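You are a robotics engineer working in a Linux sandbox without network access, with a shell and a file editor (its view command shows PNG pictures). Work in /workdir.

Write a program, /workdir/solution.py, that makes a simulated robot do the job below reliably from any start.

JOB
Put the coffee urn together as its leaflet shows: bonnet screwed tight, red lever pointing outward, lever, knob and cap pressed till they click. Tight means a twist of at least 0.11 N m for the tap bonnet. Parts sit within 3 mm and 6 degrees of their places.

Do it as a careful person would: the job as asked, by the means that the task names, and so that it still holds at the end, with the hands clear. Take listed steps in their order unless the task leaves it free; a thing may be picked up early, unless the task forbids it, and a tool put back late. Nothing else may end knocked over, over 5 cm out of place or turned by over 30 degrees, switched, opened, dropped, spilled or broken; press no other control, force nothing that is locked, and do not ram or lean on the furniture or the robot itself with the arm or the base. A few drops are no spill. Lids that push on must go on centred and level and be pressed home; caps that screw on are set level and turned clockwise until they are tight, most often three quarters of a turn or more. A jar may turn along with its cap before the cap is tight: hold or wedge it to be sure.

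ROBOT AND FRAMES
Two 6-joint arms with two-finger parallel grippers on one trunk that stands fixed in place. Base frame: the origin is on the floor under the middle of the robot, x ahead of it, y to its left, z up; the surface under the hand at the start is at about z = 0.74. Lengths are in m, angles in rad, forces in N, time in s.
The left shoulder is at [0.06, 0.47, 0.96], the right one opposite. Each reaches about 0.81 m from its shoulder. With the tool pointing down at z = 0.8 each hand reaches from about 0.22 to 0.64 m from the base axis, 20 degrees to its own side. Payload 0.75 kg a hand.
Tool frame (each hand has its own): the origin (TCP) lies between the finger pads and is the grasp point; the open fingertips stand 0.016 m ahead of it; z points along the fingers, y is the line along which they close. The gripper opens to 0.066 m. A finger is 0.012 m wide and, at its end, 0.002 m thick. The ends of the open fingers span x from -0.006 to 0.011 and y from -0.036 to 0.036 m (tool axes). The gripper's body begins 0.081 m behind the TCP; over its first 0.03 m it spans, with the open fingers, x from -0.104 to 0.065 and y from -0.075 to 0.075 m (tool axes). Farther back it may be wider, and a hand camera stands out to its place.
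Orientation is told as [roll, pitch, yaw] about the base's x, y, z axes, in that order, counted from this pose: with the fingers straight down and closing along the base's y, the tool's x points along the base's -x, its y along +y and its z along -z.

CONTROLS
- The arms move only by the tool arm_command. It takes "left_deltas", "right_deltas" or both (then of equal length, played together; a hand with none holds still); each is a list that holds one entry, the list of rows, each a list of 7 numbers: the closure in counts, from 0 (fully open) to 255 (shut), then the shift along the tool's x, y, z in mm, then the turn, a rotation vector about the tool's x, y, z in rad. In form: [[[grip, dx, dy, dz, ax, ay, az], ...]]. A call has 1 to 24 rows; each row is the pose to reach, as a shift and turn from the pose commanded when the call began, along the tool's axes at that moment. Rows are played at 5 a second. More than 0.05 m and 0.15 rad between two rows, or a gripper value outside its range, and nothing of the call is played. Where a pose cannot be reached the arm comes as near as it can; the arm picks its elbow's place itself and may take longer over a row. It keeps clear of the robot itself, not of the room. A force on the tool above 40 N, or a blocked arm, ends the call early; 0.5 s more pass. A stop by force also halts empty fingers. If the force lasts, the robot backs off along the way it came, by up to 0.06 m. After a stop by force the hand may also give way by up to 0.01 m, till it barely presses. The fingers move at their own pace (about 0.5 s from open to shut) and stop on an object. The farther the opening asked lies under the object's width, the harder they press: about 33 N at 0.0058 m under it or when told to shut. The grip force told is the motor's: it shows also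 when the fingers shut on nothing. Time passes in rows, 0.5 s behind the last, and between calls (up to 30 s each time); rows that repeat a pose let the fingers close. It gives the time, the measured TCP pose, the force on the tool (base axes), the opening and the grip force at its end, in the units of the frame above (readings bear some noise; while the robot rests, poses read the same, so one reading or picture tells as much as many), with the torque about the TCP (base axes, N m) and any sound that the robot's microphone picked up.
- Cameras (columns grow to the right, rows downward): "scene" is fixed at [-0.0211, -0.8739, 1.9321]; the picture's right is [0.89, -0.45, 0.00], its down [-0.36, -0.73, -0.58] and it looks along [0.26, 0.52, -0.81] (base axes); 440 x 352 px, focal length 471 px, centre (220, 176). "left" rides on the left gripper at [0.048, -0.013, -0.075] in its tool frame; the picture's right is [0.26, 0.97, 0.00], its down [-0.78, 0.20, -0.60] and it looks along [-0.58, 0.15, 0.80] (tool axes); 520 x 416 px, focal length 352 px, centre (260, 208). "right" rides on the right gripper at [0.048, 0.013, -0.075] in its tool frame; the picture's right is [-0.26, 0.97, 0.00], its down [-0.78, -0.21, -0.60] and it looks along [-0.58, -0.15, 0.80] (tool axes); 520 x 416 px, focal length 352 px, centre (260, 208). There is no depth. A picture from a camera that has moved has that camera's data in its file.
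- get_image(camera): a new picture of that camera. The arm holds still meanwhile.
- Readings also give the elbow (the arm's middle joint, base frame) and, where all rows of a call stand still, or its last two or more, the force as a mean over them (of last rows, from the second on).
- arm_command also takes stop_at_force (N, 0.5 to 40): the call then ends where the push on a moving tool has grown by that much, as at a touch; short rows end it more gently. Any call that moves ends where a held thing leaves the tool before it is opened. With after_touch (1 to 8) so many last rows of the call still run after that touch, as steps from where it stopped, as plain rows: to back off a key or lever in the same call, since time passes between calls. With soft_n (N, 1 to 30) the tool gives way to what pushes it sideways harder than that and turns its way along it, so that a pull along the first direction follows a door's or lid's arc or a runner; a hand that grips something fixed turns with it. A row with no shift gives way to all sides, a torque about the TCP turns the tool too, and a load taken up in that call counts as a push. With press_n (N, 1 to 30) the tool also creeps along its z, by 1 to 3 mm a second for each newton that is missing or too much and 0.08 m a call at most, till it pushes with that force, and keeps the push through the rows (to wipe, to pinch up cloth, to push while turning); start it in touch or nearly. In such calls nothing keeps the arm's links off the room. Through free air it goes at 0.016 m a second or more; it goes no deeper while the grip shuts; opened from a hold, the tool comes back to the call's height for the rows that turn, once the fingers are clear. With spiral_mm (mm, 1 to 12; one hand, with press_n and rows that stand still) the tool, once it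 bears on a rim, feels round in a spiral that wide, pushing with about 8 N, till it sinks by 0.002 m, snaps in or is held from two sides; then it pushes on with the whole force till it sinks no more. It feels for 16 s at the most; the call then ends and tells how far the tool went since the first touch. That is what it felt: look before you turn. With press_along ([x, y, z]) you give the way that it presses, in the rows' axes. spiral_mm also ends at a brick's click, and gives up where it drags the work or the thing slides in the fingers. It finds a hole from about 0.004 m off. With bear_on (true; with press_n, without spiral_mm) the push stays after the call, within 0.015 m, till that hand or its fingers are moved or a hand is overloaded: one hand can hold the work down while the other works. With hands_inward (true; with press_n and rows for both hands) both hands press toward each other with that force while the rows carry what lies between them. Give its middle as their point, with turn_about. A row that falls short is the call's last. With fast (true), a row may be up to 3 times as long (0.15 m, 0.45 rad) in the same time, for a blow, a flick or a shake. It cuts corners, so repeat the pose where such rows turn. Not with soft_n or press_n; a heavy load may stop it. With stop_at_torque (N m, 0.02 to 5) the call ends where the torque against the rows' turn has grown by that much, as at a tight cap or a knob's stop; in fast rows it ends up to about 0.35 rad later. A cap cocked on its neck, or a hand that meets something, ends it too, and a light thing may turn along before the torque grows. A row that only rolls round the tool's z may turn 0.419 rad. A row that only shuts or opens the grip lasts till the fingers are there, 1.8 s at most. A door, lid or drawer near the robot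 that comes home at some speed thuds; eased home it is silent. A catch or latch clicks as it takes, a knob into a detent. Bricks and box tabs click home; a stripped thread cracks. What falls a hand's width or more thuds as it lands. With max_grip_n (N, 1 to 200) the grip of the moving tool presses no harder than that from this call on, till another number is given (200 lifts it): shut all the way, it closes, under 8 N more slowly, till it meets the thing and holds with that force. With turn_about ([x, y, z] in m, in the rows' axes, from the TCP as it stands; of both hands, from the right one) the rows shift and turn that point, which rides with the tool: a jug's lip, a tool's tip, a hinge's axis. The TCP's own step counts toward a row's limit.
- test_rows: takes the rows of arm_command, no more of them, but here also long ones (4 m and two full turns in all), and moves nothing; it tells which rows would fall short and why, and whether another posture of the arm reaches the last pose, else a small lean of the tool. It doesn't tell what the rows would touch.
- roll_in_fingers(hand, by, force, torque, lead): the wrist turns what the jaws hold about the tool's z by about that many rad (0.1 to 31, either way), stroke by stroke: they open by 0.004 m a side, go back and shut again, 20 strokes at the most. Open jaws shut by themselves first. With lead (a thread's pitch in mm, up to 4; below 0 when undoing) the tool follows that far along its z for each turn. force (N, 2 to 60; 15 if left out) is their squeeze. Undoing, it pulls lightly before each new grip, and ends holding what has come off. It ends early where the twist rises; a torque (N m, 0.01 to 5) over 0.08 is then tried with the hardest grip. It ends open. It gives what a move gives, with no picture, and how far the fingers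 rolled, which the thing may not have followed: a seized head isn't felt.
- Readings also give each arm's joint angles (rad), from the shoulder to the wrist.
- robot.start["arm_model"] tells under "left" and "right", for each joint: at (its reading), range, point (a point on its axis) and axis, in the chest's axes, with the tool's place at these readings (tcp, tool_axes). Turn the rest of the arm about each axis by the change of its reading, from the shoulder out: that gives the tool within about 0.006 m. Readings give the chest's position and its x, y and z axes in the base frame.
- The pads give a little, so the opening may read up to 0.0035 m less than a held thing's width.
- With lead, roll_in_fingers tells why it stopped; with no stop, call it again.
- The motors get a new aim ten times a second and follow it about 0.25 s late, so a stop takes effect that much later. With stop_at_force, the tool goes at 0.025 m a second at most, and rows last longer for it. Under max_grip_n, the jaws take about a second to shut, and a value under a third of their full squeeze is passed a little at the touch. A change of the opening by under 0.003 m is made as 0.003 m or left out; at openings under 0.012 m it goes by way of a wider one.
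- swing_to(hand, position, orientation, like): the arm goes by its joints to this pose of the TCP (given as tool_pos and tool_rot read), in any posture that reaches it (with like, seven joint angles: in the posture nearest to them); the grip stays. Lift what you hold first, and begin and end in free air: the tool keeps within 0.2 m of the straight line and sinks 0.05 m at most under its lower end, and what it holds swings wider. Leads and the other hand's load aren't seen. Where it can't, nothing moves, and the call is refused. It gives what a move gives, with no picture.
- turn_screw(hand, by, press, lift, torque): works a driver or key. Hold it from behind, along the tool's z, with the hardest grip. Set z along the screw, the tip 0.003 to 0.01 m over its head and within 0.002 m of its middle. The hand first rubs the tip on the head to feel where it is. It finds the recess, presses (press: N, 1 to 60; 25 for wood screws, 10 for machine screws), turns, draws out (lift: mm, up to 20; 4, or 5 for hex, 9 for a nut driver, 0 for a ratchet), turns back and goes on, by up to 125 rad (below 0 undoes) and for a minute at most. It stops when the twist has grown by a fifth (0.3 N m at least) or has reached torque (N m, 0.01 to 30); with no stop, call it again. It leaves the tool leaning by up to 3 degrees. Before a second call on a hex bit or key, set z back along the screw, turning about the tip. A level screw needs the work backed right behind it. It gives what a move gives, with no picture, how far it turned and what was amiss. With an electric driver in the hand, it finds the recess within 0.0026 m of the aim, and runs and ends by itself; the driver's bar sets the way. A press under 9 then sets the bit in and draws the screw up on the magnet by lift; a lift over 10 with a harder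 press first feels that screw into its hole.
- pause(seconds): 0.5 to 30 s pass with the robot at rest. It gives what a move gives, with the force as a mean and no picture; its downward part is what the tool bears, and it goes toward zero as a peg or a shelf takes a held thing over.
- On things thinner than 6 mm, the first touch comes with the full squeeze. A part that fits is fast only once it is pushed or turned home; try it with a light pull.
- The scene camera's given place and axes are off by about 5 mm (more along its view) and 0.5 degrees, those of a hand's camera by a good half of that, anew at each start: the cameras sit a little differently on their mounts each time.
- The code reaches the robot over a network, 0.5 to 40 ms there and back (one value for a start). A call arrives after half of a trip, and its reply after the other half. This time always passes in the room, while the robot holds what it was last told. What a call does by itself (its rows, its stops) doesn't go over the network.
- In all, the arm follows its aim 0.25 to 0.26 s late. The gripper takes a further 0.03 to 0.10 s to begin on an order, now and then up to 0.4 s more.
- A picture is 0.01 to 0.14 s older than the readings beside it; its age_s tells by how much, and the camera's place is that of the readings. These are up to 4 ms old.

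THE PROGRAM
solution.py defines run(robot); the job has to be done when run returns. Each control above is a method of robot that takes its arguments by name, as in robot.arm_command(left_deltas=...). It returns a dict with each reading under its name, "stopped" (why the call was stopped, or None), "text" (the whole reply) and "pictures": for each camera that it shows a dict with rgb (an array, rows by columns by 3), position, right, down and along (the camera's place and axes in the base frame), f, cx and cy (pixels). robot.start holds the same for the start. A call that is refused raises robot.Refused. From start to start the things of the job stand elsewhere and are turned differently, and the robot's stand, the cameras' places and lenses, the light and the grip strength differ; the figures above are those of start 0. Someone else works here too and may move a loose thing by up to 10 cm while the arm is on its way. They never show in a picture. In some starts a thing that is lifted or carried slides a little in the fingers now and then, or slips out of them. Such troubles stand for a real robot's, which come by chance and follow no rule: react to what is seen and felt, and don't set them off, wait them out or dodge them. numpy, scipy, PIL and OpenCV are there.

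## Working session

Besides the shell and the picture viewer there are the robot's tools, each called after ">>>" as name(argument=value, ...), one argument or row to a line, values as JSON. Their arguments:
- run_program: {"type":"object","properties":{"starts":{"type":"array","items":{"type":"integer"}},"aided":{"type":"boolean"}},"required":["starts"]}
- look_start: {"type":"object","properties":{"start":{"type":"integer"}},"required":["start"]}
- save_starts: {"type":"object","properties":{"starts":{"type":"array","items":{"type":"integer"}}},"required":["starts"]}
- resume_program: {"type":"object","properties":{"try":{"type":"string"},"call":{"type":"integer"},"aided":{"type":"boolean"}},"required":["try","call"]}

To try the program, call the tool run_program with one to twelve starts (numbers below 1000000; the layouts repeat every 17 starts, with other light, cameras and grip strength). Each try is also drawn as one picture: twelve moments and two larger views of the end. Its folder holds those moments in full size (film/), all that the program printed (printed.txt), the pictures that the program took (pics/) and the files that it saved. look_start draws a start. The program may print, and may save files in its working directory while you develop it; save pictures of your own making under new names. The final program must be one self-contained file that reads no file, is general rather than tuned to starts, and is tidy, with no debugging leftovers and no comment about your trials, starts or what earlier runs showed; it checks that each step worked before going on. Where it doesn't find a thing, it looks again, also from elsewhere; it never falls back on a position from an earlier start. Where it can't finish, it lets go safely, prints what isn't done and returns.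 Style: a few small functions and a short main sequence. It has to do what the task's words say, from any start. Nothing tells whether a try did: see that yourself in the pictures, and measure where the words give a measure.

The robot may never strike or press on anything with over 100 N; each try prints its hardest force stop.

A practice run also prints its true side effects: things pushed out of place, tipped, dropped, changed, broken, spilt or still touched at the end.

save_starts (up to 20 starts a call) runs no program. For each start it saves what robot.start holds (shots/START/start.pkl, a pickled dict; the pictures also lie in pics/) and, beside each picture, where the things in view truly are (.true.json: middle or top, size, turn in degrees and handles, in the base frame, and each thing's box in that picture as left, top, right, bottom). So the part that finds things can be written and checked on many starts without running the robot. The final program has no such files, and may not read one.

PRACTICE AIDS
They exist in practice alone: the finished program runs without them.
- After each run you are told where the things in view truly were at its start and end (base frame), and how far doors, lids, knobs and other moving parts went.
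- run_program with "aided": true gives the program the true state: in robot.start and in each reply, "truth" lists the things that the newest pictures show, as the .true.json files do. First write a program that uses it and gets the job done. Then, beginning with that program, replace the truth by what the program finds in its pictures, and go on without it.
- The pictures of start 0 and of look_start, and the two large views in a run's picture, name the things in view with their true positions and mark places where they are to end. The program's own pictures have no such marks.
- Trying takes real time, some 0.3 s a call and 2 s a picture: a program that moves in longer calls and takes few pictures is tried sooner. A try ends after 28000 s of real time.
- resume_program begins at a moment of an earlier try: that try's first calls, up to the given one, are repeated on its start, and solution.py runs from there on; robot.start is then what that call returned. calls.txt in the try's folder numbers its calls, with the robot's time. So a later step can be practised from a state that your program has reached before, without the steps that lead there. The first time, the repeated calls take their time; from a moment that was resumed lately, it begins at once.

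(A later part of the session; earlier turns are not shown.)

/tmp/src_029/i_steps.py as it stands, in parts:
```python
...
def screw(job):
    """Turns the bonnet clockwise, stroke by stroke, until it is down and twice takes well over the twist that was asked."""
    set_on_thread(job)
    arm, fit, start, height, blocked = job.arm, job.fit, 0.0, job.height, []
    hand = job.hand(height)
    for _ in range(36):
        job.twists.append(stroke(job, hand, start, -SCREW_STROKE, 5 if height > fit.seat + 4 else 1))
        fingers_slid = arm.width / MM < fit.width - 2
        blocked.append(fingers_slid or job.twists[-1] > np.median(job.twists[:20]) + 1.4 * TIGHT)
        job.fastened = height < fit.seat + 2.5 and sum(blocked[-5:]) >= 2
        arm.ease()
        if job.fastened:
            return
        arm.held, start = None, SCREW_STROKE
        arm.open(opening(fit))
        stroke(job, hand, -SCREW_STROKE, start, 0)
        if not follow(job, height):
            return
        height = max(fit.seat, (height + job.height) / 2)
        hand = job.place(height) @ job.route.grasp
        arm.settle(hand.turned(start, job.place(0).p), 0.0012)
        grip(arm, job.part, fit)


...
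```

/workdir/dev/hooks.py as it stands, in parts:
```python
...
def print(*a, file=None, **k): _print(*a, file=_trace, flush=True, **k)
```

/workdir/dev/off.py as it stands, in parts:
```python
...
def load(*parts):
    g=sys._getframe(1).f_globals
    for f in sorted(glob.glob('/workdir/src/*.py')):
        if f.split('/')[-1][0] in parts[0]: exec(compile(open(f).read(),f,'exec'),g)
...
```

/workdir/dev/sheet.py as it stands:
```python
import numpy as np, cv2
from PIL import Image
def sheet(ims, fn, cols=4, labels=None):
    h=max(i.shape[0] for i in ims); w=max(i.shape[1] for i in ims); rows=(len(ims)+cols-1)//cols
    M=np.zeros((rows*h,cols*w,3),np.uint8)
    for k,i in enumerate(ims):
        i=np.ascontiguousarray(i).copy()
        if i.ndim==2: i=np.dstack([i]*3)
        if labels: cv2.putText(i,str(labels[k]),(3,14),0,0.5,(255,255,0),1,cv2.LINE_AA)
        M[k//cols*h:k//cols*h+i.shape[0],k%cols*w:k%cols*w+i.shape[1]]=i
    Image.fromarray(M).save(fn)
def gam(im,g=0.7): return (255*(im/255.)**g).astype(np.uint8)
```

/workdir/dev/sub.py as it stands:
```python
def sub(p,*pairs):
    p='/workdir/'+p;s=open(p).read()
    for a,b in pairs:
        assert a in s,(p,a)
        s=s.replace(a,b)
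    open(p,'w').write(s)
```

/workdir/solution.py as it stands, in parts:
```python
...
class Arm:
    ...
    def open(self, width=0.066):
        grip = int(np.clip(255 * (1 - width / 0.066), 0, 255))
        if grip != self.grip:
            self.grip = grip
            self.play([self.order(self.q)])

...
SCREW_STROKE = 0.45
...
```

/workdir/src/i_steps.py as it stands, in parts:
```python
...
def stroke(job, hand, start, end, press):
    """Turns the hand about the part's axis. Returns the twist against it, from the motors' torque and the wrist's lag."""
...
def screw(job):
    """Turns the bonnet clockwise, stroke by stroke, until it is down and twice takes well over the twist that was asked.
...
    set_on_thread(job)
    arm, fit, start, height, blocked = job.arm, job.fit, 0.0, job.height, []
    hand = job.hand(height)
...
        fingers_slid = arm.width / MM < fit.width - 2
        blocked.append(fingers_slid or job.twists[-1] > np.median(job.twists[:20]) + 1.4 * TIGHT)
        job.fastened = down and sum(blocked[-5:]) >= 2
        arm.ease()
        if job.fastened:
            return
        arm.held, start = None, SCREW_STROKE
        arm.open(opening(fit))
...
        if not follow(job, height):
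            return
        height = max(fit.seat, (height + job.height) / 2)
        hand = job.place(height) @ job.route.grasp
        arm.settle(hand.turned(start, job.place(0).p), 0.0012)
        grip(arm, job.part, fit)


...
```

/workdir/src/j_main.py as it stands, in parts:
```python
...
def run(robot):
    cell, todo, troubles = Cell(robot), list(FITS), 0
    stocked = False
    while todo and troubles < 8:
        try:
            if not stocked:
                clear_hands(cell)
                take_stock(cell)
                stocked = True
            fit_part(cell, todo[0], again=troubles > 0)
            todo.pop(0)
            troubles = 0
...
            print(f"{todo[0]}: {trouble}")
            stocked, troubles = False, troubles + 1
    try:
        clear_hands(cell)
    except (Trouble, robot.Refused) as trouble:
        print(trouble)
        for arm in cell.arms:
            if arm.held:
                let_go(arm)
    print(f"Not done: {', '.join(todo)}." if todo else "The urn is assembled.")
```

```bash
cd /workdir/dev; cat > /tmp/fix3.py <<'E'
from sub import sub
sub('src/i_steps.py',
('''    """Turns the bonnet clockwise, stroke by stroke, until it is down and twice takes well over the twist that was asked."""''',
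'''    """Turns the bonnet clockwise, stroke by stroke, until it is down and twice takes well over the twist that was asked.
    The twist rises and falls as the fingers pass the ribs, so the last strokes end at two different angles."""'''),
('''    arm, fit, start, height, blocked = job.arm, job.fit, 0.0, job.height, []
    hand = job.hand(height)
    for _ in range(36):
        job.twists.append(stroke(job, hand, start, -SCREW_STROKE, 5 if height > fit.seat + 4 else 1))
''','''    arm, fit, start, height, blocked = job.arm, job.fit, 0.0, job.height, []
    hand = job.hand(height)
    for count in range(38):
        down = height < fit.seat + 2.5
        end = -SCREW_STROKE / (2 if down and count % 2 else 1)
        job.twists.append(stroke(job, hand, start, end, 5 if height > fit.seat + 4 else 1))
'''),
("job.fastened = height < fit.seat + 2.5 and sum","job.fastened = down and sum"),
("stroke(job, hand, -SCREW_STROKE, start, 0)","stroke(job, hand, end, start, 0)"))
sub('src/j_main.py',
("""        except (Trouble, robot.Refused) as trouble:
            print(f"{todo[0]}""","""        except (Trouble, robot.Refused, ValueError) as trouble:
            print(f"{todo[0]}"""))
E
PYTHONPATH=.:$PYTHONPATH python3 /tmp/fix3.py; cd ..; dev/mk.sh; python3 - <<'E'
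import ast,re,collections
s=open('/workdir/solution.py').read();t=ast.parse(s)
names=collections.Counter(re.findall(r'[A-Za-z_]\w*',s))
for n in ast.walk(t):
    if isinstance(n,(ast.FunctionDef,ast.ClassDef)) and names[n.name]<2: print('unused def',n.name)
    if isinstance(n,ast.Name) and isinstance(n.ctx,ast.Store) and names[n.id]<2: print('unused name',n.id)
    if isinstance(n,ast.Attribute) and isinstance(n.ctx,ast.Store) and names[n.attr]<2: print('unused attr',n.attr)
    if isinstance(n,ast.FunctionDef):
        used={x.id for x in ast.walk(n) if isinstance(x,ast.Name) and isinstance(x.ctx,ast.Load)}
        for a in n.args.args:
            if a.arg not in used and a.arg!='self': print('unused arg',n.name,a.arg)
        for x in ast.walk(n):
            if isinstance(x,ast.Name) and isinstance(x.ctx,ast.Store) and x.id not in used and x.id!='_': print('unused local',n.name,x.id)
print(max(map(len,s.split('\n'))))
E
cd dev; python3 mock.py 21 | cut -c1-250
```

```text
1916 solution.py
unused def run
unused def __matmul__
unused def __add__
unused arg outline eye
unused arg distance slim
152
4 plu:r20 spr:r20 bon:r30 lev:r20 [l17 e1.4] sea:r30 [l26 e1.5] tub:r20 cap:r20 [r26 e1.1] [l26 e1.5] pum:r50 bas:r40 spr:l30 lid:l30 kno:l30 [l34 e1.0] [127] [241, 114] 21s
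```

>>> run_program(
  starts=[160,161,162,163,164,165,166,167],
)

```text
start 160: the program ran to its end; ended at 1355 s after 889 calls; force stops 0; side effects: none; picture: runs/031_start160/film.png
truly, at the start (base frame, m): coffee urn middle [0.531, -0.044, 0.827], turned -92.0 degrees; pump tube middle [0.349, -0.468, 0.817], turned -1.0 degrees; grounds basket middle [0.481, -0.314, 0.768], turned -4.0 degrees; water spreader middle [0.342, 0.245, 0.761], turned -96.0 degrees; urn lid middle [0.503, 0.294, 0.763], turned -96.0 degrees; tap plunger middle [0.246, -0.483, 0.773], turned -143.0 degrees; tap spring middle [0.428, -0.531, 0.748], turned -157.0 degrees; gauge seal middle [0.411, -0.455, 0.757], turned -177.0 degrees; gauge tube middle [0.455, -0.45, 0.805], turned -90.0 degrees; sight knob middle [0.328, 0.383, 0.758], turned 22.0 degrees; tap bonnet middle [0.561, -0.543, 0.757], turned -123.0 degrees; tap lever middle [0.251, -0.249, 0.753], turned 49.0 degrees; gauge cap middle [0.286, -0.442, 0.752], turned 178.0 degrees; parts tray middle [0.439, 0.286, 0.746], turned -96.0 degrees; parts tray middle [0.42, -0.365, 0.755], turned -90.0 degrees
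truly, at the end (base frame, m): coffee urn middle [0.523, -0.046, 0.827], turned -93.0 degrees; water spreader middle [0.552, -0.021, 0.905], turned 2.0 degrees; urn lid middle [0.551, -0.021, 0.927], turned -49.0 degrees; gauge seal middle [0.544, -0.146, 0.8], turned 140.0 degrees; gauge tube middle [0.544, -0.146, 0.847], turned -33.0 degrees; sight knob middle [0.551, -0.021, 0.952], turned 98.0 degrees; tap bonnet middle [0.42, -0.014, 0.821], turned -154.0 degrees; tap lever middle [0.403, -0.013, 0.849], turned -94.0 degrees; gauge cap middle [0.544, -0.146, 0.904], turned -71.0 degrees; parts tray middle [0.42, -0.365, 0.755], turned -90.0 degrees; parts tray middle [0.439, 0.286, 0.746], turned -96.0 degrees
The urn is assembled.

start 161: the program ran to its end; ended at 1739 s after 1097 calls; force stops 0; side effects: none; picture: runs/031_start161/film.png
truly, at the start (base frame, m): coffee urn middle [0.502, 0.02, 0.827], turned -108.0 degrees; pump tube middle [0.558, -0.5, 0.813], turned -57.0 degrees; grounds basket middle [0.5, -0.27, 0.768], turned -90.0 degrees; water spreader middle [0.39, 0.286, 0.761], turned -72.0 degrees; urn lid middle [0.515, 0.397, 0.763], turned -72.0 degrees; tap plunger middle [0.312, -0.197, 0.777], turned -152.0 degrees; tap spring middle [0.451, -0.438, 0.752], turned -63.0 degrees; gauge seal middle [0.614, -0.397, 0.749], turned 106.0 degrees; gauge tube middle [0.455, -0.4, 0.805], turned -90.0 degrees; sight knob middle [0.36, 0.389, 0.758], turned -173.0 degrees; tap bonnet middle [0.304, -0.354, 0.761], turned 70.0 degrees; tap lever middle [0.311, -0.237, 0.754], turned -90.0 degrees; gauge cap middle [0.383, -0.285, 0.752], turned -165.0 degrees; parts tray middle [0.461, 0.364, 0.746], turned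 -72.0 degrees; parts tray middle [0.42, -0.315, 0.755], turned -90.0 degrees
truly, at the end (base frame, m): coffee urn middle [0.493, 0.013, 0.827], turned -105.0 degrees; water spreader middle [0.525, 0.032, 0.905], turned 21.0 degrees; urn lid middle [0.524, 0.033, 0.927], turned -30.0 degrees; gauge seal middle [0.493, -0.088, 0.8], turned 97.0 degrees; gauge tube middle [0.493, -0.088, 0.847], turned -41.0 degrees; sight knob middle [0.524, 0.033, 0.952], turned -100.0 degrees; gauge cap middle [0.493, -0.088, 0.904], turned 162.0 degrees; parts tray middle [0.419, -0.315, 0.755], turned -90.0 degrees; parts tray middle [0.461, 0.364, 0.746], turned -72.0 degrees
The urn is assembled.

start 162: the program ran to its end; ended at 1356 s after 879 calls; force stops 0; side effects: none; picture: runs/031_start162/film.png
truly, at the start (base frame, m): coffee urn middle [0.508, -0.015, 0.827], turned -109.0 degrees; pump tube middle [0.587, -0.388, 0.817], turned -175.0 degrees; grounds basket middle [0.532, -0.284, 0.768], turned -176.0 degrees; water spreader middle [0.378, 0.263, 0.761], turned -90.0 degrees; urn lid middle [0.532, 0.33, 0.763], turned -90.0 degrees; tap plunger middle [0.44, -0.235, 0.777], turned -90.0 degrees; tap spring middle [0.356, -0.246, 0.752], turned -172.0 degrees; gauge seal middle [0.65, -0.327, 0.753], turned 151.0 degrees; gauge tube middle [0.505, -0.4, 0.805], turned -90.0 degrees; sight knob middle [0.421, 0.465, 0.754], turned -135.0 degrees; tap bonnet middle [0.434, -0.502, 0.757], turned 3.0 degrees; tap lever middle [0.294, -0.402, 0.748], turned -7.0 degrees; gauge cap middle [0.439, -0.358, 0.752], turned -60.0 degrees; parts tray middle [0.47, 0.315, 0.746], turned -90.0 degrees; parts tray middle [0.47, -0.315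, 0.755], turned -90.0 degrees
truly, at the end (base frame, m): coffee urn middle [0.501, -0.02, 0.827], turned -106.0 degrees; water spreader middle [0.533, -0.002, 0.905], turned -7.0 degrees; urn lid middle [0.535, -0.002, 0.927], turned -30.0 degrees; gauge seal middle [0.501, -0.121, 0.8], turned -84.0 degrees; gauge tube middle [0.501, -0.121, 0.847], turned -46.0 degrees; sight knob middle [0.535, -0.002, 0.952], turned -77.0 degrees; tap bonnet middle [0.407, 0.034, 0.821], turned -83.0 degrees; tap lever middle [0.391, 0.038, 0.849], turned -104.0 degrees; gauge cap middle [0.501, -0.121, 0.904], turned -98.0 degrees; parts tray middle [0.47, 0.315, 0.746], turned -90.0 degrees; parts tray middle [0.469, -0.316, 0.755], turned -90.0 degrees
The urn is assembled.

start 163: the program ran to its end; ended at 1343 s after 874 calls; force stops 0; side effects: none; picture: runs/031_start163/film.png
truly, at the start (base frame, m): coffee urn middle [0.486, -0.009, 0.827], turned -92.0 degrees; pump tube middle [0.293, -0.365, 0.817], turned 151.0 degrees; grounds basket middle [0.45, -0.32, 0.768], turned -90.0 degrees; water spreader middle [0.307, 0.261, 0.762], turned 104.0 degrees; urn lid middle [0.48, 0.342, 0.763], turned -83.0 degrees; tap plunger middle [0.318, -0.276, 0.777], turned -45.0 degrees; tap spring middle [0.318, -0.432, 0.752], turned -124.0 degrees; gauge seal middle [0.344, -0.541, 0.753], turned -130.0 degrees; gauge tube middle [0.405, -0.45, 0.805], turned -90.0 degrees; sight knob middle [0.338, 0.372, 0.758], turned -132.0 degrees; tap bonnet middle [0.251, -0.526, 0.757], turned 152.0 degrees; tap lever middle [0.257, -0.264, 0.752], turned 20.0 degrees; gauge cap middle [0.48, -0.528, 0.748], turned -114.0 degrees; parts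 tray middle [0.37, -0.365, 0.755], turned -90.0 degrees; parts tray middle [0.42, 0.32, 0.746], turned -83.0 degrees
truly, at the end (base frame, m): coffee urn middle [0.481, -0.009, 0.827], turned -93.0 degrees; water spreader middle [0.51, 0.014, 0.905], turned -14.0 degrees; urn lid middle [0.509, 0.015, 0.927], turned -30.0 degrees; gauge seal middle [0.503, -0.109, 0.8], turned -115.0 degrees; gauge tube middle [0.504, -0.109, 0.847], turned -62.0 degrees; sight knob middle [0.509, 0.015, 0.952], turned 95.0 degrees; tap bonnet middle [0.378, 0.022, 0.821], turned 56.0 degrees; tap lever middle [0.361, 0.023, 0.849], turned -94.0 degrees; gauge cap middle [0.504, -0.109, 0.904], turned -129.0 degrees; parts tray middle [0.369, -0.365, 0.755], turned -90.0 degrees; parts tray middle [0.42, 0.32, 0.746], turned -83.0 degrees
The urn is assembled.

start 164: the program ran to its end; ended at 1755 s after 1112 calls; force stops 0; side effects: none; picture: runs/031_start164/film.png
truly, at the start (base frame, m): coffee urn middle [0.496, 0.014, 0.827], turned -107.0 degrees; pump tube middle [0.57, -0.385, 0.817], turned -90.0 degrees; grounds basket middle [0.55, -0.27, 0.768], turned -90.0 degrees; water spreader middle [0.365, 0.327, 0.762], turned 178.0 degrees; urn lid middle [0.566, 0.377, 0.763], turned -89.0 degrees; tap plunger middle [0.645, -0.229, 0.773], turned 57.0 degrees; tap spring middle [0.397, -0.364, 0.752], turned 60.0 degrees; gauge seal middle [0.444, -0.419, 0.757], turned 153.0 degrees; gauge tube middle [0.505, -0.4, 0.805], turned -90.0 degrees; sight knob middle [0.424, 0.459, 0.758], turned -156.0 degrees; tap bonnet middle [0.528, -0.486, 0.757], turned 80.0 degrees; tap lever middle [0.351, -0.221, 0.752], turned 79.0 degrees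; gauge cap middle [0.422, -0.281, 0.752], turned -127.0 degrees; parts tray middle [0.47, -0.315, 0.755], turned -90.0 degrees; parts tray middle [0.504, 0.362, 0.746], turned -89.0 degrees
truly, at the end (base frame, m): coffee urn middle [0.491, 0.008, 0.827], turned -102.0 degrees; water spreader middle [0.522, 0.029, 0.905], turned 70.0 degrees; urn lid middle [0.522, 0.029, 0.927], turned 175.0 degrees; gauge seal middle [0.497, -0.093, 0.8], turned 146.0 degrees; gauge tube middle [0.497, -0.093, 0.847], turned -39.0 degrees; sight knob middle [0.522, 0.029, 0.952], turned 60.0 degrees; tap bonnet middle [0.394, 0.056, 0.821], turned 24.0 degrees; tap lever middle [0.377, 0.059, 0.849], turned -101.0 degrees; gauge cap middle [0.497, -0.093, 0.904], turned -82.0 degrees; parts tray middle [0.47, -0.315, 0.755], turned -90.0 degrees; parts tray middle [0.504, 0.362, 0.746], turned -89.0 degrees
spreader: the spreader does not sit right
The urn is assembled.

start 165: the program ran to its end; ended at 2166 s after 1279 calls; force stops 0; side effects: none; picture: runs/031_start165/film.png
truly, at the start (base frame, m): coffee urn middle [0.547, 0.093, 0.827], turned -89.0 degrees; pump tube middle [0.554, -0.34, 0.817], turned -73.0 degrees; grounds basket middle [0.5, -0.22, 0.768], turned -90.0 degrees; water spreader middle [0.295, 0.35, 0.762], turned 25.0 degrees; urn lid middle [0.494, 0.423, 0.763], turned -80.0 degrees; tap plunger middle [0.39, -0.185, 0.777], turned -90.0 degrees; tap spring middle [0.303, -0.308, 0.752], turned 45.0 degrees; gauge seal middle [0.596, -0.277, 0.753], turned 52.0 degrees; gauge tube middle [0.455, -0.35, 0.805], turned -90.0 degrees; sight knob middle [0.269, 0.517, 0.756], turned 117.0 degrees; tap bonnet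 middle [0.294, -0.374, 0.761], turned 111.0 degrees; tap lever middle [0.311, -0.187, 0.754], turned -90.0 degrees; gauge cap middle [0.475, -0.385, 0.752], turned 156.0 degrees; parts tray middle [0.42, -0.265, 0.755], turned -90.0 degrees; parts tray middle [0.435, 0.397, 0.746], turned -80.0 degrees
truly, at the end (base frame, m): coffee urn middle [0.537, 0.084, 0.827], turned -95.0 degrees; water spreader middle [0.566, 0.107, 0.905], turned -101.0 degrees; urn lid middle [0.566, 0.106, 0.927], turned 175.0 degrees; gauge seal middle [0.555, -0.016, 0.8], turned -162.0 degrees; gauge tube middle [0.555, -0.016, 0.847], turned 21.0 degrees; sight knob middle [0.566, 0.106, 0.952], turned -27.0 degrees; tap bonnet middle [0.435, 0.119, 0.821], turned 24.0 degrees; tap lever middle [0.42, 0.12, 0.849], turned -95.0 degrees; gauge cap middle [0.555, -0.016, 0.904], turned -156.0 degrees; parts tray middle [0.435, 0.397, 0.746], turned -80.0 degrees; parts tray middle [0.419, -0.266, 0.755], turned -90.0 degrees
seal: the seal is not where it was
seal: the right arm has no clear way
seal: the urn is not where it was
The urn is assembled.

start 166: the program ran to its end; ended at 2142 s after 1198 calls; force stops 0; side effects: none; picture: runs/031_start166/film.png
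truly, at the start (base frame, m): coffee urn middle [0.556, 0.036, 0.827], turned -89.0 degrees; pump tube middle [0.648, -0.453, 0.813], turned -124.0 degrees; grounds basket middle [0.537, -0.251, 0.768], turned -89.0 degrees; water spreader middle [0.362, 0.357, 0.762], turned 168.0 degrees; urn lid middle [0.589, 0.384, 0.764], turned 8.0 degrees; tap plunger middle [0.298, -0.222, 0.773], turned 107.0 degrees; tap spring middle [0.621, -0.369, 0.752], turned -16.0 degrees; gauge seal middle [0.465, -0.372, 0.757], turned 146.0 degrees; gauge tube middle [0.505, -0.35, 0.805], turned -90.0 degrees; sight knob middle [0.371, 0.476, 0.758], turned 11.0 degrees; tap bonnet middle [0.433, -0.281, 0.761], turned 172.0 degrees; tap lever middle [0.33, -0.154, 0.754], turned -88.0 degrees; gauge cap middle [0.405, -0.451, 0.748], turned 175.0 degrees; parts tray middle [0.47, -0.265, 0.755], turned -90.0 degrees; parts tray middle [0.508, 0.381, 0.746], turned -94.0 degrees
truly, at the end (base frame, m): coffee urn middle [0.555, 0.034, 0.827], turned -85.0 degrees; pump tube middle [0.648, -0.453, 0.813], turned -124.0 degrees; grounds basket middle [0.537, -0.251, 0.768], turned -89.0 degrees; water spreader middle [0.362, 0.357, 0.762], turned 168.0 degrees; urn lid middle [0.589, 0.384, 0.764], turned 8.0 degrees; gauge seal middle [0.527, -0.1, 0.749], turned 138.0 degrees; gauge tube middle [0.505, -0.35, 0.805], turned -90.0 degrees; sight knob middle [0.371, 0.476, 0.758], turned 11.0 degrees; tap bonnet middle [0.448, 0.051, 0.821], turned -106.0 degrees; tap lever middle [0.432, 0.049, 0.849], turned -86.0 degrees; gauge cap middle [0.405, -0.451, 0.748], turned 175.0 degrees; parts tray middle [0.508, 0.381, 0.746], turned -94.0 degrees; parts tray middle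 [0.47, -0.265, 0.755], turned -90.0 degrees
seal: the fingers missed the seal
seal: the fingers missed the seal
seal: the fingers missed the seal
seal: the seal slipped out of the fingers
seal: the fingers missed the seal
seal: the fingers missed the seal
seal: the seal slipped out of the fingers
seal: the seal slipped out of the fingers
Not done: seal, tube, cap, pump, basket, spreader, lid, knob.

start 167: the program ran to its end; ended at 1491 s after 966 calls; force stops 0; side effects: none; picture: runs/031_start167/film.png
truly, at the start (base frame, m): coffee urn middle [0.511, -0.061, 0.827], turned -107.0 degrees; pump tube middle [0.494, -0.544, 0.813], turned 103.0 degrees; grounds basket middle [0.5, -0.32, 0.768], turned -90.0 degrees; water spreader middle [0.288, 0.275, 0.762], turned -39.0 degrees; urn lid middle [0.482, 0.28, 0.763], turned -90.0 degrees; tap plunger middle [0.36, -0.263, 0.777], turned -24.0 degrees; tap spring middle [0.572, -0.403, 0.752], turned 31.0 degrees; gauge seal middle [0.381, -0.481, 0.757], turned 10.0 degrees; gauge tube middle [0.455, -0.45, 0.805], turned -90.0 degrees; sight knob middle [0.34, 0.413, 0.756], turned -69.0 degrees; tap bonnet middle [0.324, -0.467, 0.761], turned 85.0 degrees; tap lever middle [0.291, -0.239, 0.754], turned 139.0 degrees; gauge cap middle [0.271, -0.455, 0.752], turned 162.0 degrees; parts tray middle [0.42, -0.365, 0.755], turned -90.0 degrees; parts tray middle [0.42, 0.265, 0.746], turned -90.0 degrees
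truly, at the end (base frame, m): coffee urn middle [0.507, -0.063, 0.827], turned -105.0 degrees; water spreader middle [0.54, -0.044, 0.905], turned 52.0 degrees; urn lid middle [0.539, -0.045, 0.927], turned -3.0 degrees; gauge seal middle [0.507, -0.165, 0.8], turned 6.0 degrees; gauge tube middle [0.507, -0.165, 0.847], turned -14.0 degrees; sight knob middle [0.539, -0.045, 0.952], turned -1.0 degrees; tap bonnet middle [0.413, -0.01, 0.821], turned -166.0 degrees; tap lever middle [0.397, -0.006, 0.849], turned -106.0 degrees; gauge cap middle [0.507, -0.165, 0.904], turned -91.0 degrees; parts tray middle [0.42, -0.365, 0.755], turned -90.0 degrees; parts tray middle [0.42, 0.265, 0.746], turned -90.0 degrees
The urn is assembled.
```

```bash
cd /workdir; cp -r src /tmp/src_031; cd runs/031_start166; ls; ls pics | wc -l; ls pics | sed -n 1,4p; ls pics | tail -3; sed -n 1,3p calls.txt | cut -c1-300; wc -l calls.txt; cat pics/$(ls pics | grep json | tail -1) | head -c 600
```

```text
calls.txt
film
film.png
pics
printed.txt
solution.py
588
000_left.json
000_left.png
000_right.json
000_right.png
986_right.png
988_right.json
988_right.png
1 1.0 s arm_command
2 2.9 s arm_command
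3 3.8 s arm_command
1198 calls.txt
{"position": [0.5223, -0.1551, 0.9079], "right": [-0.5605, 0.8207, 0.1107], "down": [0.3706, 0.129, 0.9198], "along": [0.7407, 0.5566, -0.3765], "f": 352.3, "cx": 260.0, "cy": 208.0, "age_s": 0.017}
```

View /workdir/runs/031_start166/film.png

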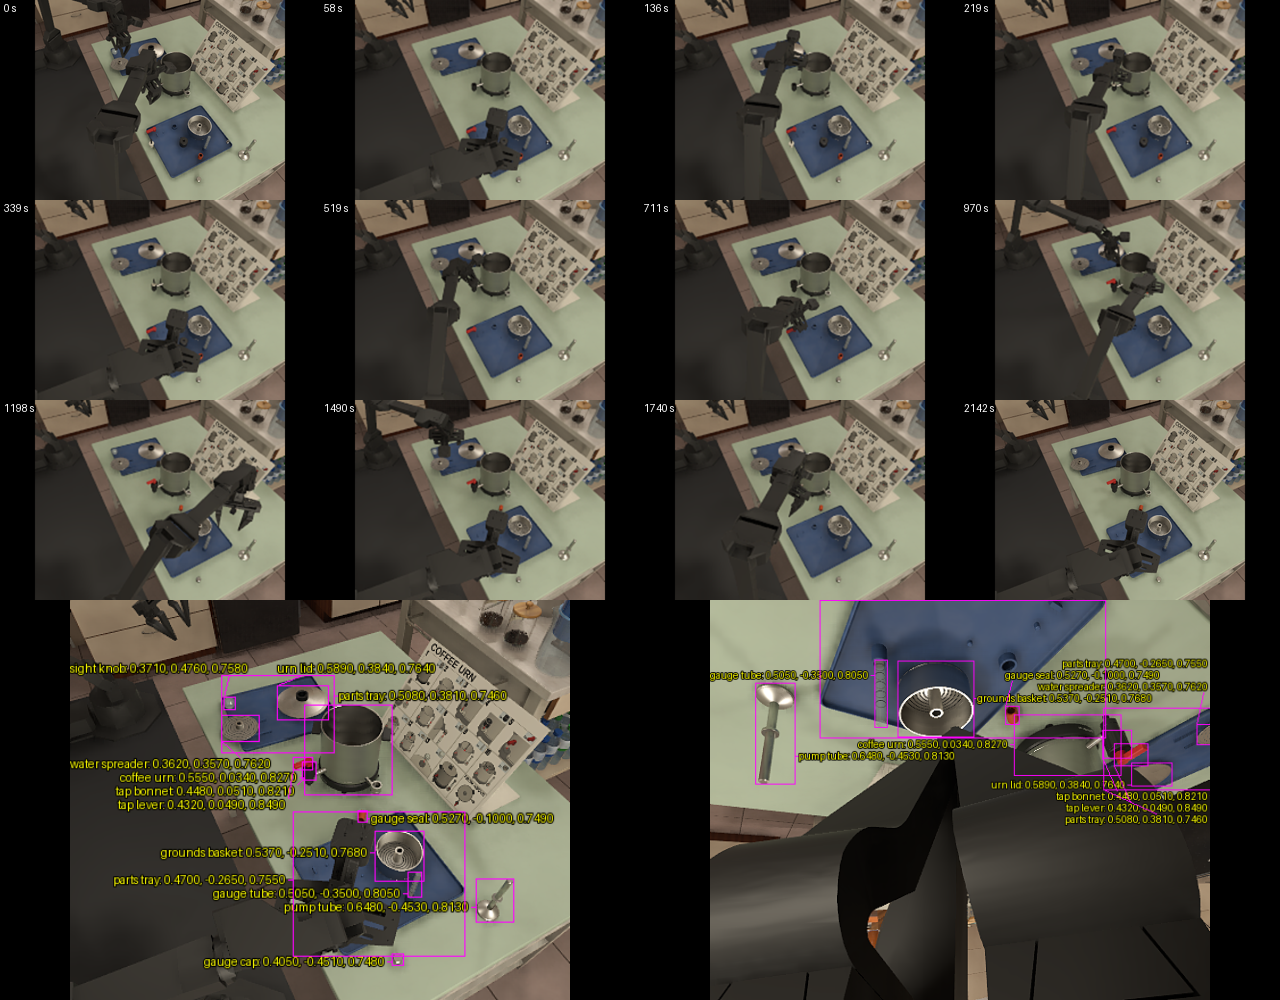

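```bash
cd /workdir/dev; cat > pv.py <<'E'
# pv.py RUN t0 t1 [cols]: list / show the program's own pictures between two robot times (survey pictures left out)
import sys,glob,cv2,json,numpy as np
from sheet import *
d=sorted(glob.glob(f'/workdir/runs/{sys.argv[1]}*'))[-1];T={}
for l in open(d+'/calls.txt'):
    w=l.split();T[int(w[0])]=(float(w[1]),w[3])
P=sorted((int(f.split('/')[-1].split('_')[0]),f) for f in glob.glob(d+'/pics/*.png'));P=[(n,f,json.load(open(f[:-3]+'json'))) for n,f in P if n]
if sys.argv[2]=='n': S=[p for p in P if str(p[0]) in sys.argv[3:]]
else: S=[p for p in P if float(sys.argv[2])<=T[p[0]][0]<=float(sys.argv[3]) and p[2]['position'][2]<1.045]
print(' '.join(f"{n}{f.split('_')[-1][0]}@{T[n][0]:.0f}" for n,f,j in S))
if len(S)<=24:
    size=520 if len(S)<=3 else 390 if len(S)<=12 else 260
    sheet([cv2.resize(gam(cv2.imread(f)[::-1,::-1,::-1].copy()),(size,size*4//5),interpolation=cv2.INTER_AREA) for n,f,j in S],'/workdir/view/a.png',min(len(S),1560//size),[f"{n}{f.split('_')[-1][0]} {T[n][0]:.0f}s" for n,f,j in S])
E
python3 pv.py 031_start166 800 2200; python3 pv.py 031_start166 830 1290
```

```text
Traceback (most recent call last):
  File "/workdir/dev/pv.py", line 9, in <module>
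    else: S=[p for p in P if float(sys.argv[2])<=T[p[0]][0]<=float(sys.argv[3]) and p[2]['position'][2]<1.045]
                                                 ~^^^^^^
KeyError: 1199
Traceback (most recent call last):
  File "/workdir/dev/pv.py", line 9, in <module>
    else: S=[p for p in P if float(sys.argv[2])<=T[p[0]][0]<=float(sys.argv[3]) and p[2]['position'][2]<1.045]
                                                 ~^^^^^^
KeyError: 1199
```

```bash
cd /workdir/dev; sed -i 's/^P=sorted/T[max(T)+1]=T[max(T)]\nP=sorted/' pv.py; python3 pv.py 031_start166 800 2200; python3 pv.py 031_start166 830 1290
```

```text
Traceback (most recent call last):
  File "/workdir/dev/pv.py", line 10, in <module>
    else: S=[p for p in P if float(sys.argv[2])<=T[p[0]][0]<=float(sys.argv[3]) and p[2]['position'][2]<1.045]
                                                 ~^^^^^^
KeyError: 1201
Traceback (most recent call last):
  File "/workdir/dev/pv.py", line 10, in <module>
    else: S=[p for p in P if float(sys.argv[2])<=T[p[0]][0]<=float(sys.argv[3]) and p[2]['position'][2]<1.045]
                                                 ~^^^^^^
KeyError: 1201
```

```bash
cd /workdir/runs/031_start166; awk '{print $4}' calls.txt | sort | uniq -c; ls pics/*.png | sed 's/pics.//' | sort -n | sed -n '1,8p;290,300p' | tr '\n' ' '; sed -n 1,14p calls.txt; tail -3 calls.txt
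```

```text
    900 arm_command
    291 get_image
      7 swing_to
000_left.png 000_right.png 000_scene.png 014_right.png 017_right.png 019_right.png 022_right.png 024_right.png 1242_left.png 1244_right.png 1246_right.png 1248_right.png 1250_right.png 1 1.0 s arm_command
2 2.9 s arm_command
3 3.8 s arm_command
4 4.6 s swing_to
5 9.9 s arm_command
6 10.6 s arm_command
7 11.4 s swing_to
8 16.7 s arm_command
9 17.4 s arm_command
10 22.2 s arm_command
11 22.2 s get_image
12 27.3 s arm_command
13 27.3 s get_image
14 32.2 s arm_command
1196 2135.4 s swing_to
1197 2140.8 s arm_command
1198 2141.7 s arm_command
```

```bash
cd /workdir/dev; cat > pv.py <<'E'
# pv.py RUN t0 t1 | RUN n k k ..: list / show the program's own pictures (survey pictures left out)
import sys,glob,cv2,json,numpy as np
from sheet import *
d=sorted(glob.glob(f'/workdir/runs/{sys.argv[1]}*'))[-1]
T=[(float(l.split()[1]),int(l.split()[0])) for l in open(d+'/calls.txt') if 'get_image' in l]
F=[f for n,f in sorted((int(f.split('/')[-1].split('_')[0]),f) for f in glob.glob(d+'/pics/*.png')) if n]
P=[(k,f,json.load(open(f[:-3]+'json'))) for k,f in enumerate(F)]
if sys.argv[2]=='n': S=[p for p in P if str(p[0]) in sys.argv[3:]]
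else: S=[p for p in P if float(sys.argv[2])<=T[p[0]][0]<=float(sys.argv[3]) and p[2]['position'][2]<1.045]
print(' '.join(f"{n}{f.split('_')[-1][0]}@{T[n][0]:.0f}#{T[n][1]}" for n,f,j in S))
if len(S)<=24:
    size=520 if len(S)<=3 else 390 if len(S)<=12 else 260
    sheet([cv2.resize(gam(cv2.imread(f)[::-1,::-1,::-1].copy()),(size,size*4//5),interpolation=cv2.INTER_AREA) for n,f,j in S],'/workdir/view/a.png',min(len(S),1560//size),[f"{n}{f.split('_')[-1][0]} {T[n][0]:.0f}s" for n,f,j in S])
E
python3 pv.py 031_start166 750 2200
```

```text
80l@750#463 81l@752#465 82l@757#468 83l@760#470 85l@771#478 86l@778#483 87l@806#505 88l@808#507 90r@824#513 91r@825#515 92r@833#519 93r@835#521 95r@853#533 96r@859#538 97l@873#547 98l@875#549 99r@912#576 100r@914#578 101r@933#589 102l@955#604 103l@957#606 104r@993#632 105r@995#634 106r@1017#646 107l@1034#657 108l@1036#659 109r@1075#688 110r@1077#690 111r@1097#702 112l@1108#709 113l@1110#711 114r@1144#735 115r@1146#737 137r@1274#795 138r@1276#797 139r@1280#799 140r@1282#801 162r@1413#862 163r@1415#864 164r@1420#866 165r@1422#868 187r@1553#924 188r@1555#926 189r@1560#928 190r@1562#930 212r@1699#990 213r@1701#992 214r@1706#994 215r@1708#996 237r@1835#1053 238r@1837#1055 239r@1841#1057 240r@1843#1059 262r@1969#1116 263r@1971#1118 264r@1975#1120 265r@1977#1122 287r@2110#1180 288r@2112#1182 289r@2116#1184 290r@2118#1186
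```

```bash
cd /workdir/dev; python3 pv.py 031_start166 n 95 96 99 100 101 105 106 110 111 114 115 140
```

```text
95r@853#533 96r@859#538 99r@912#576 100r@914#578 101r@933#589 105r@995#634 106r@1017#646 110r@1077#690 111r@1097#702 114r@1144#735 115r@1146#737 140r@1282#801
```

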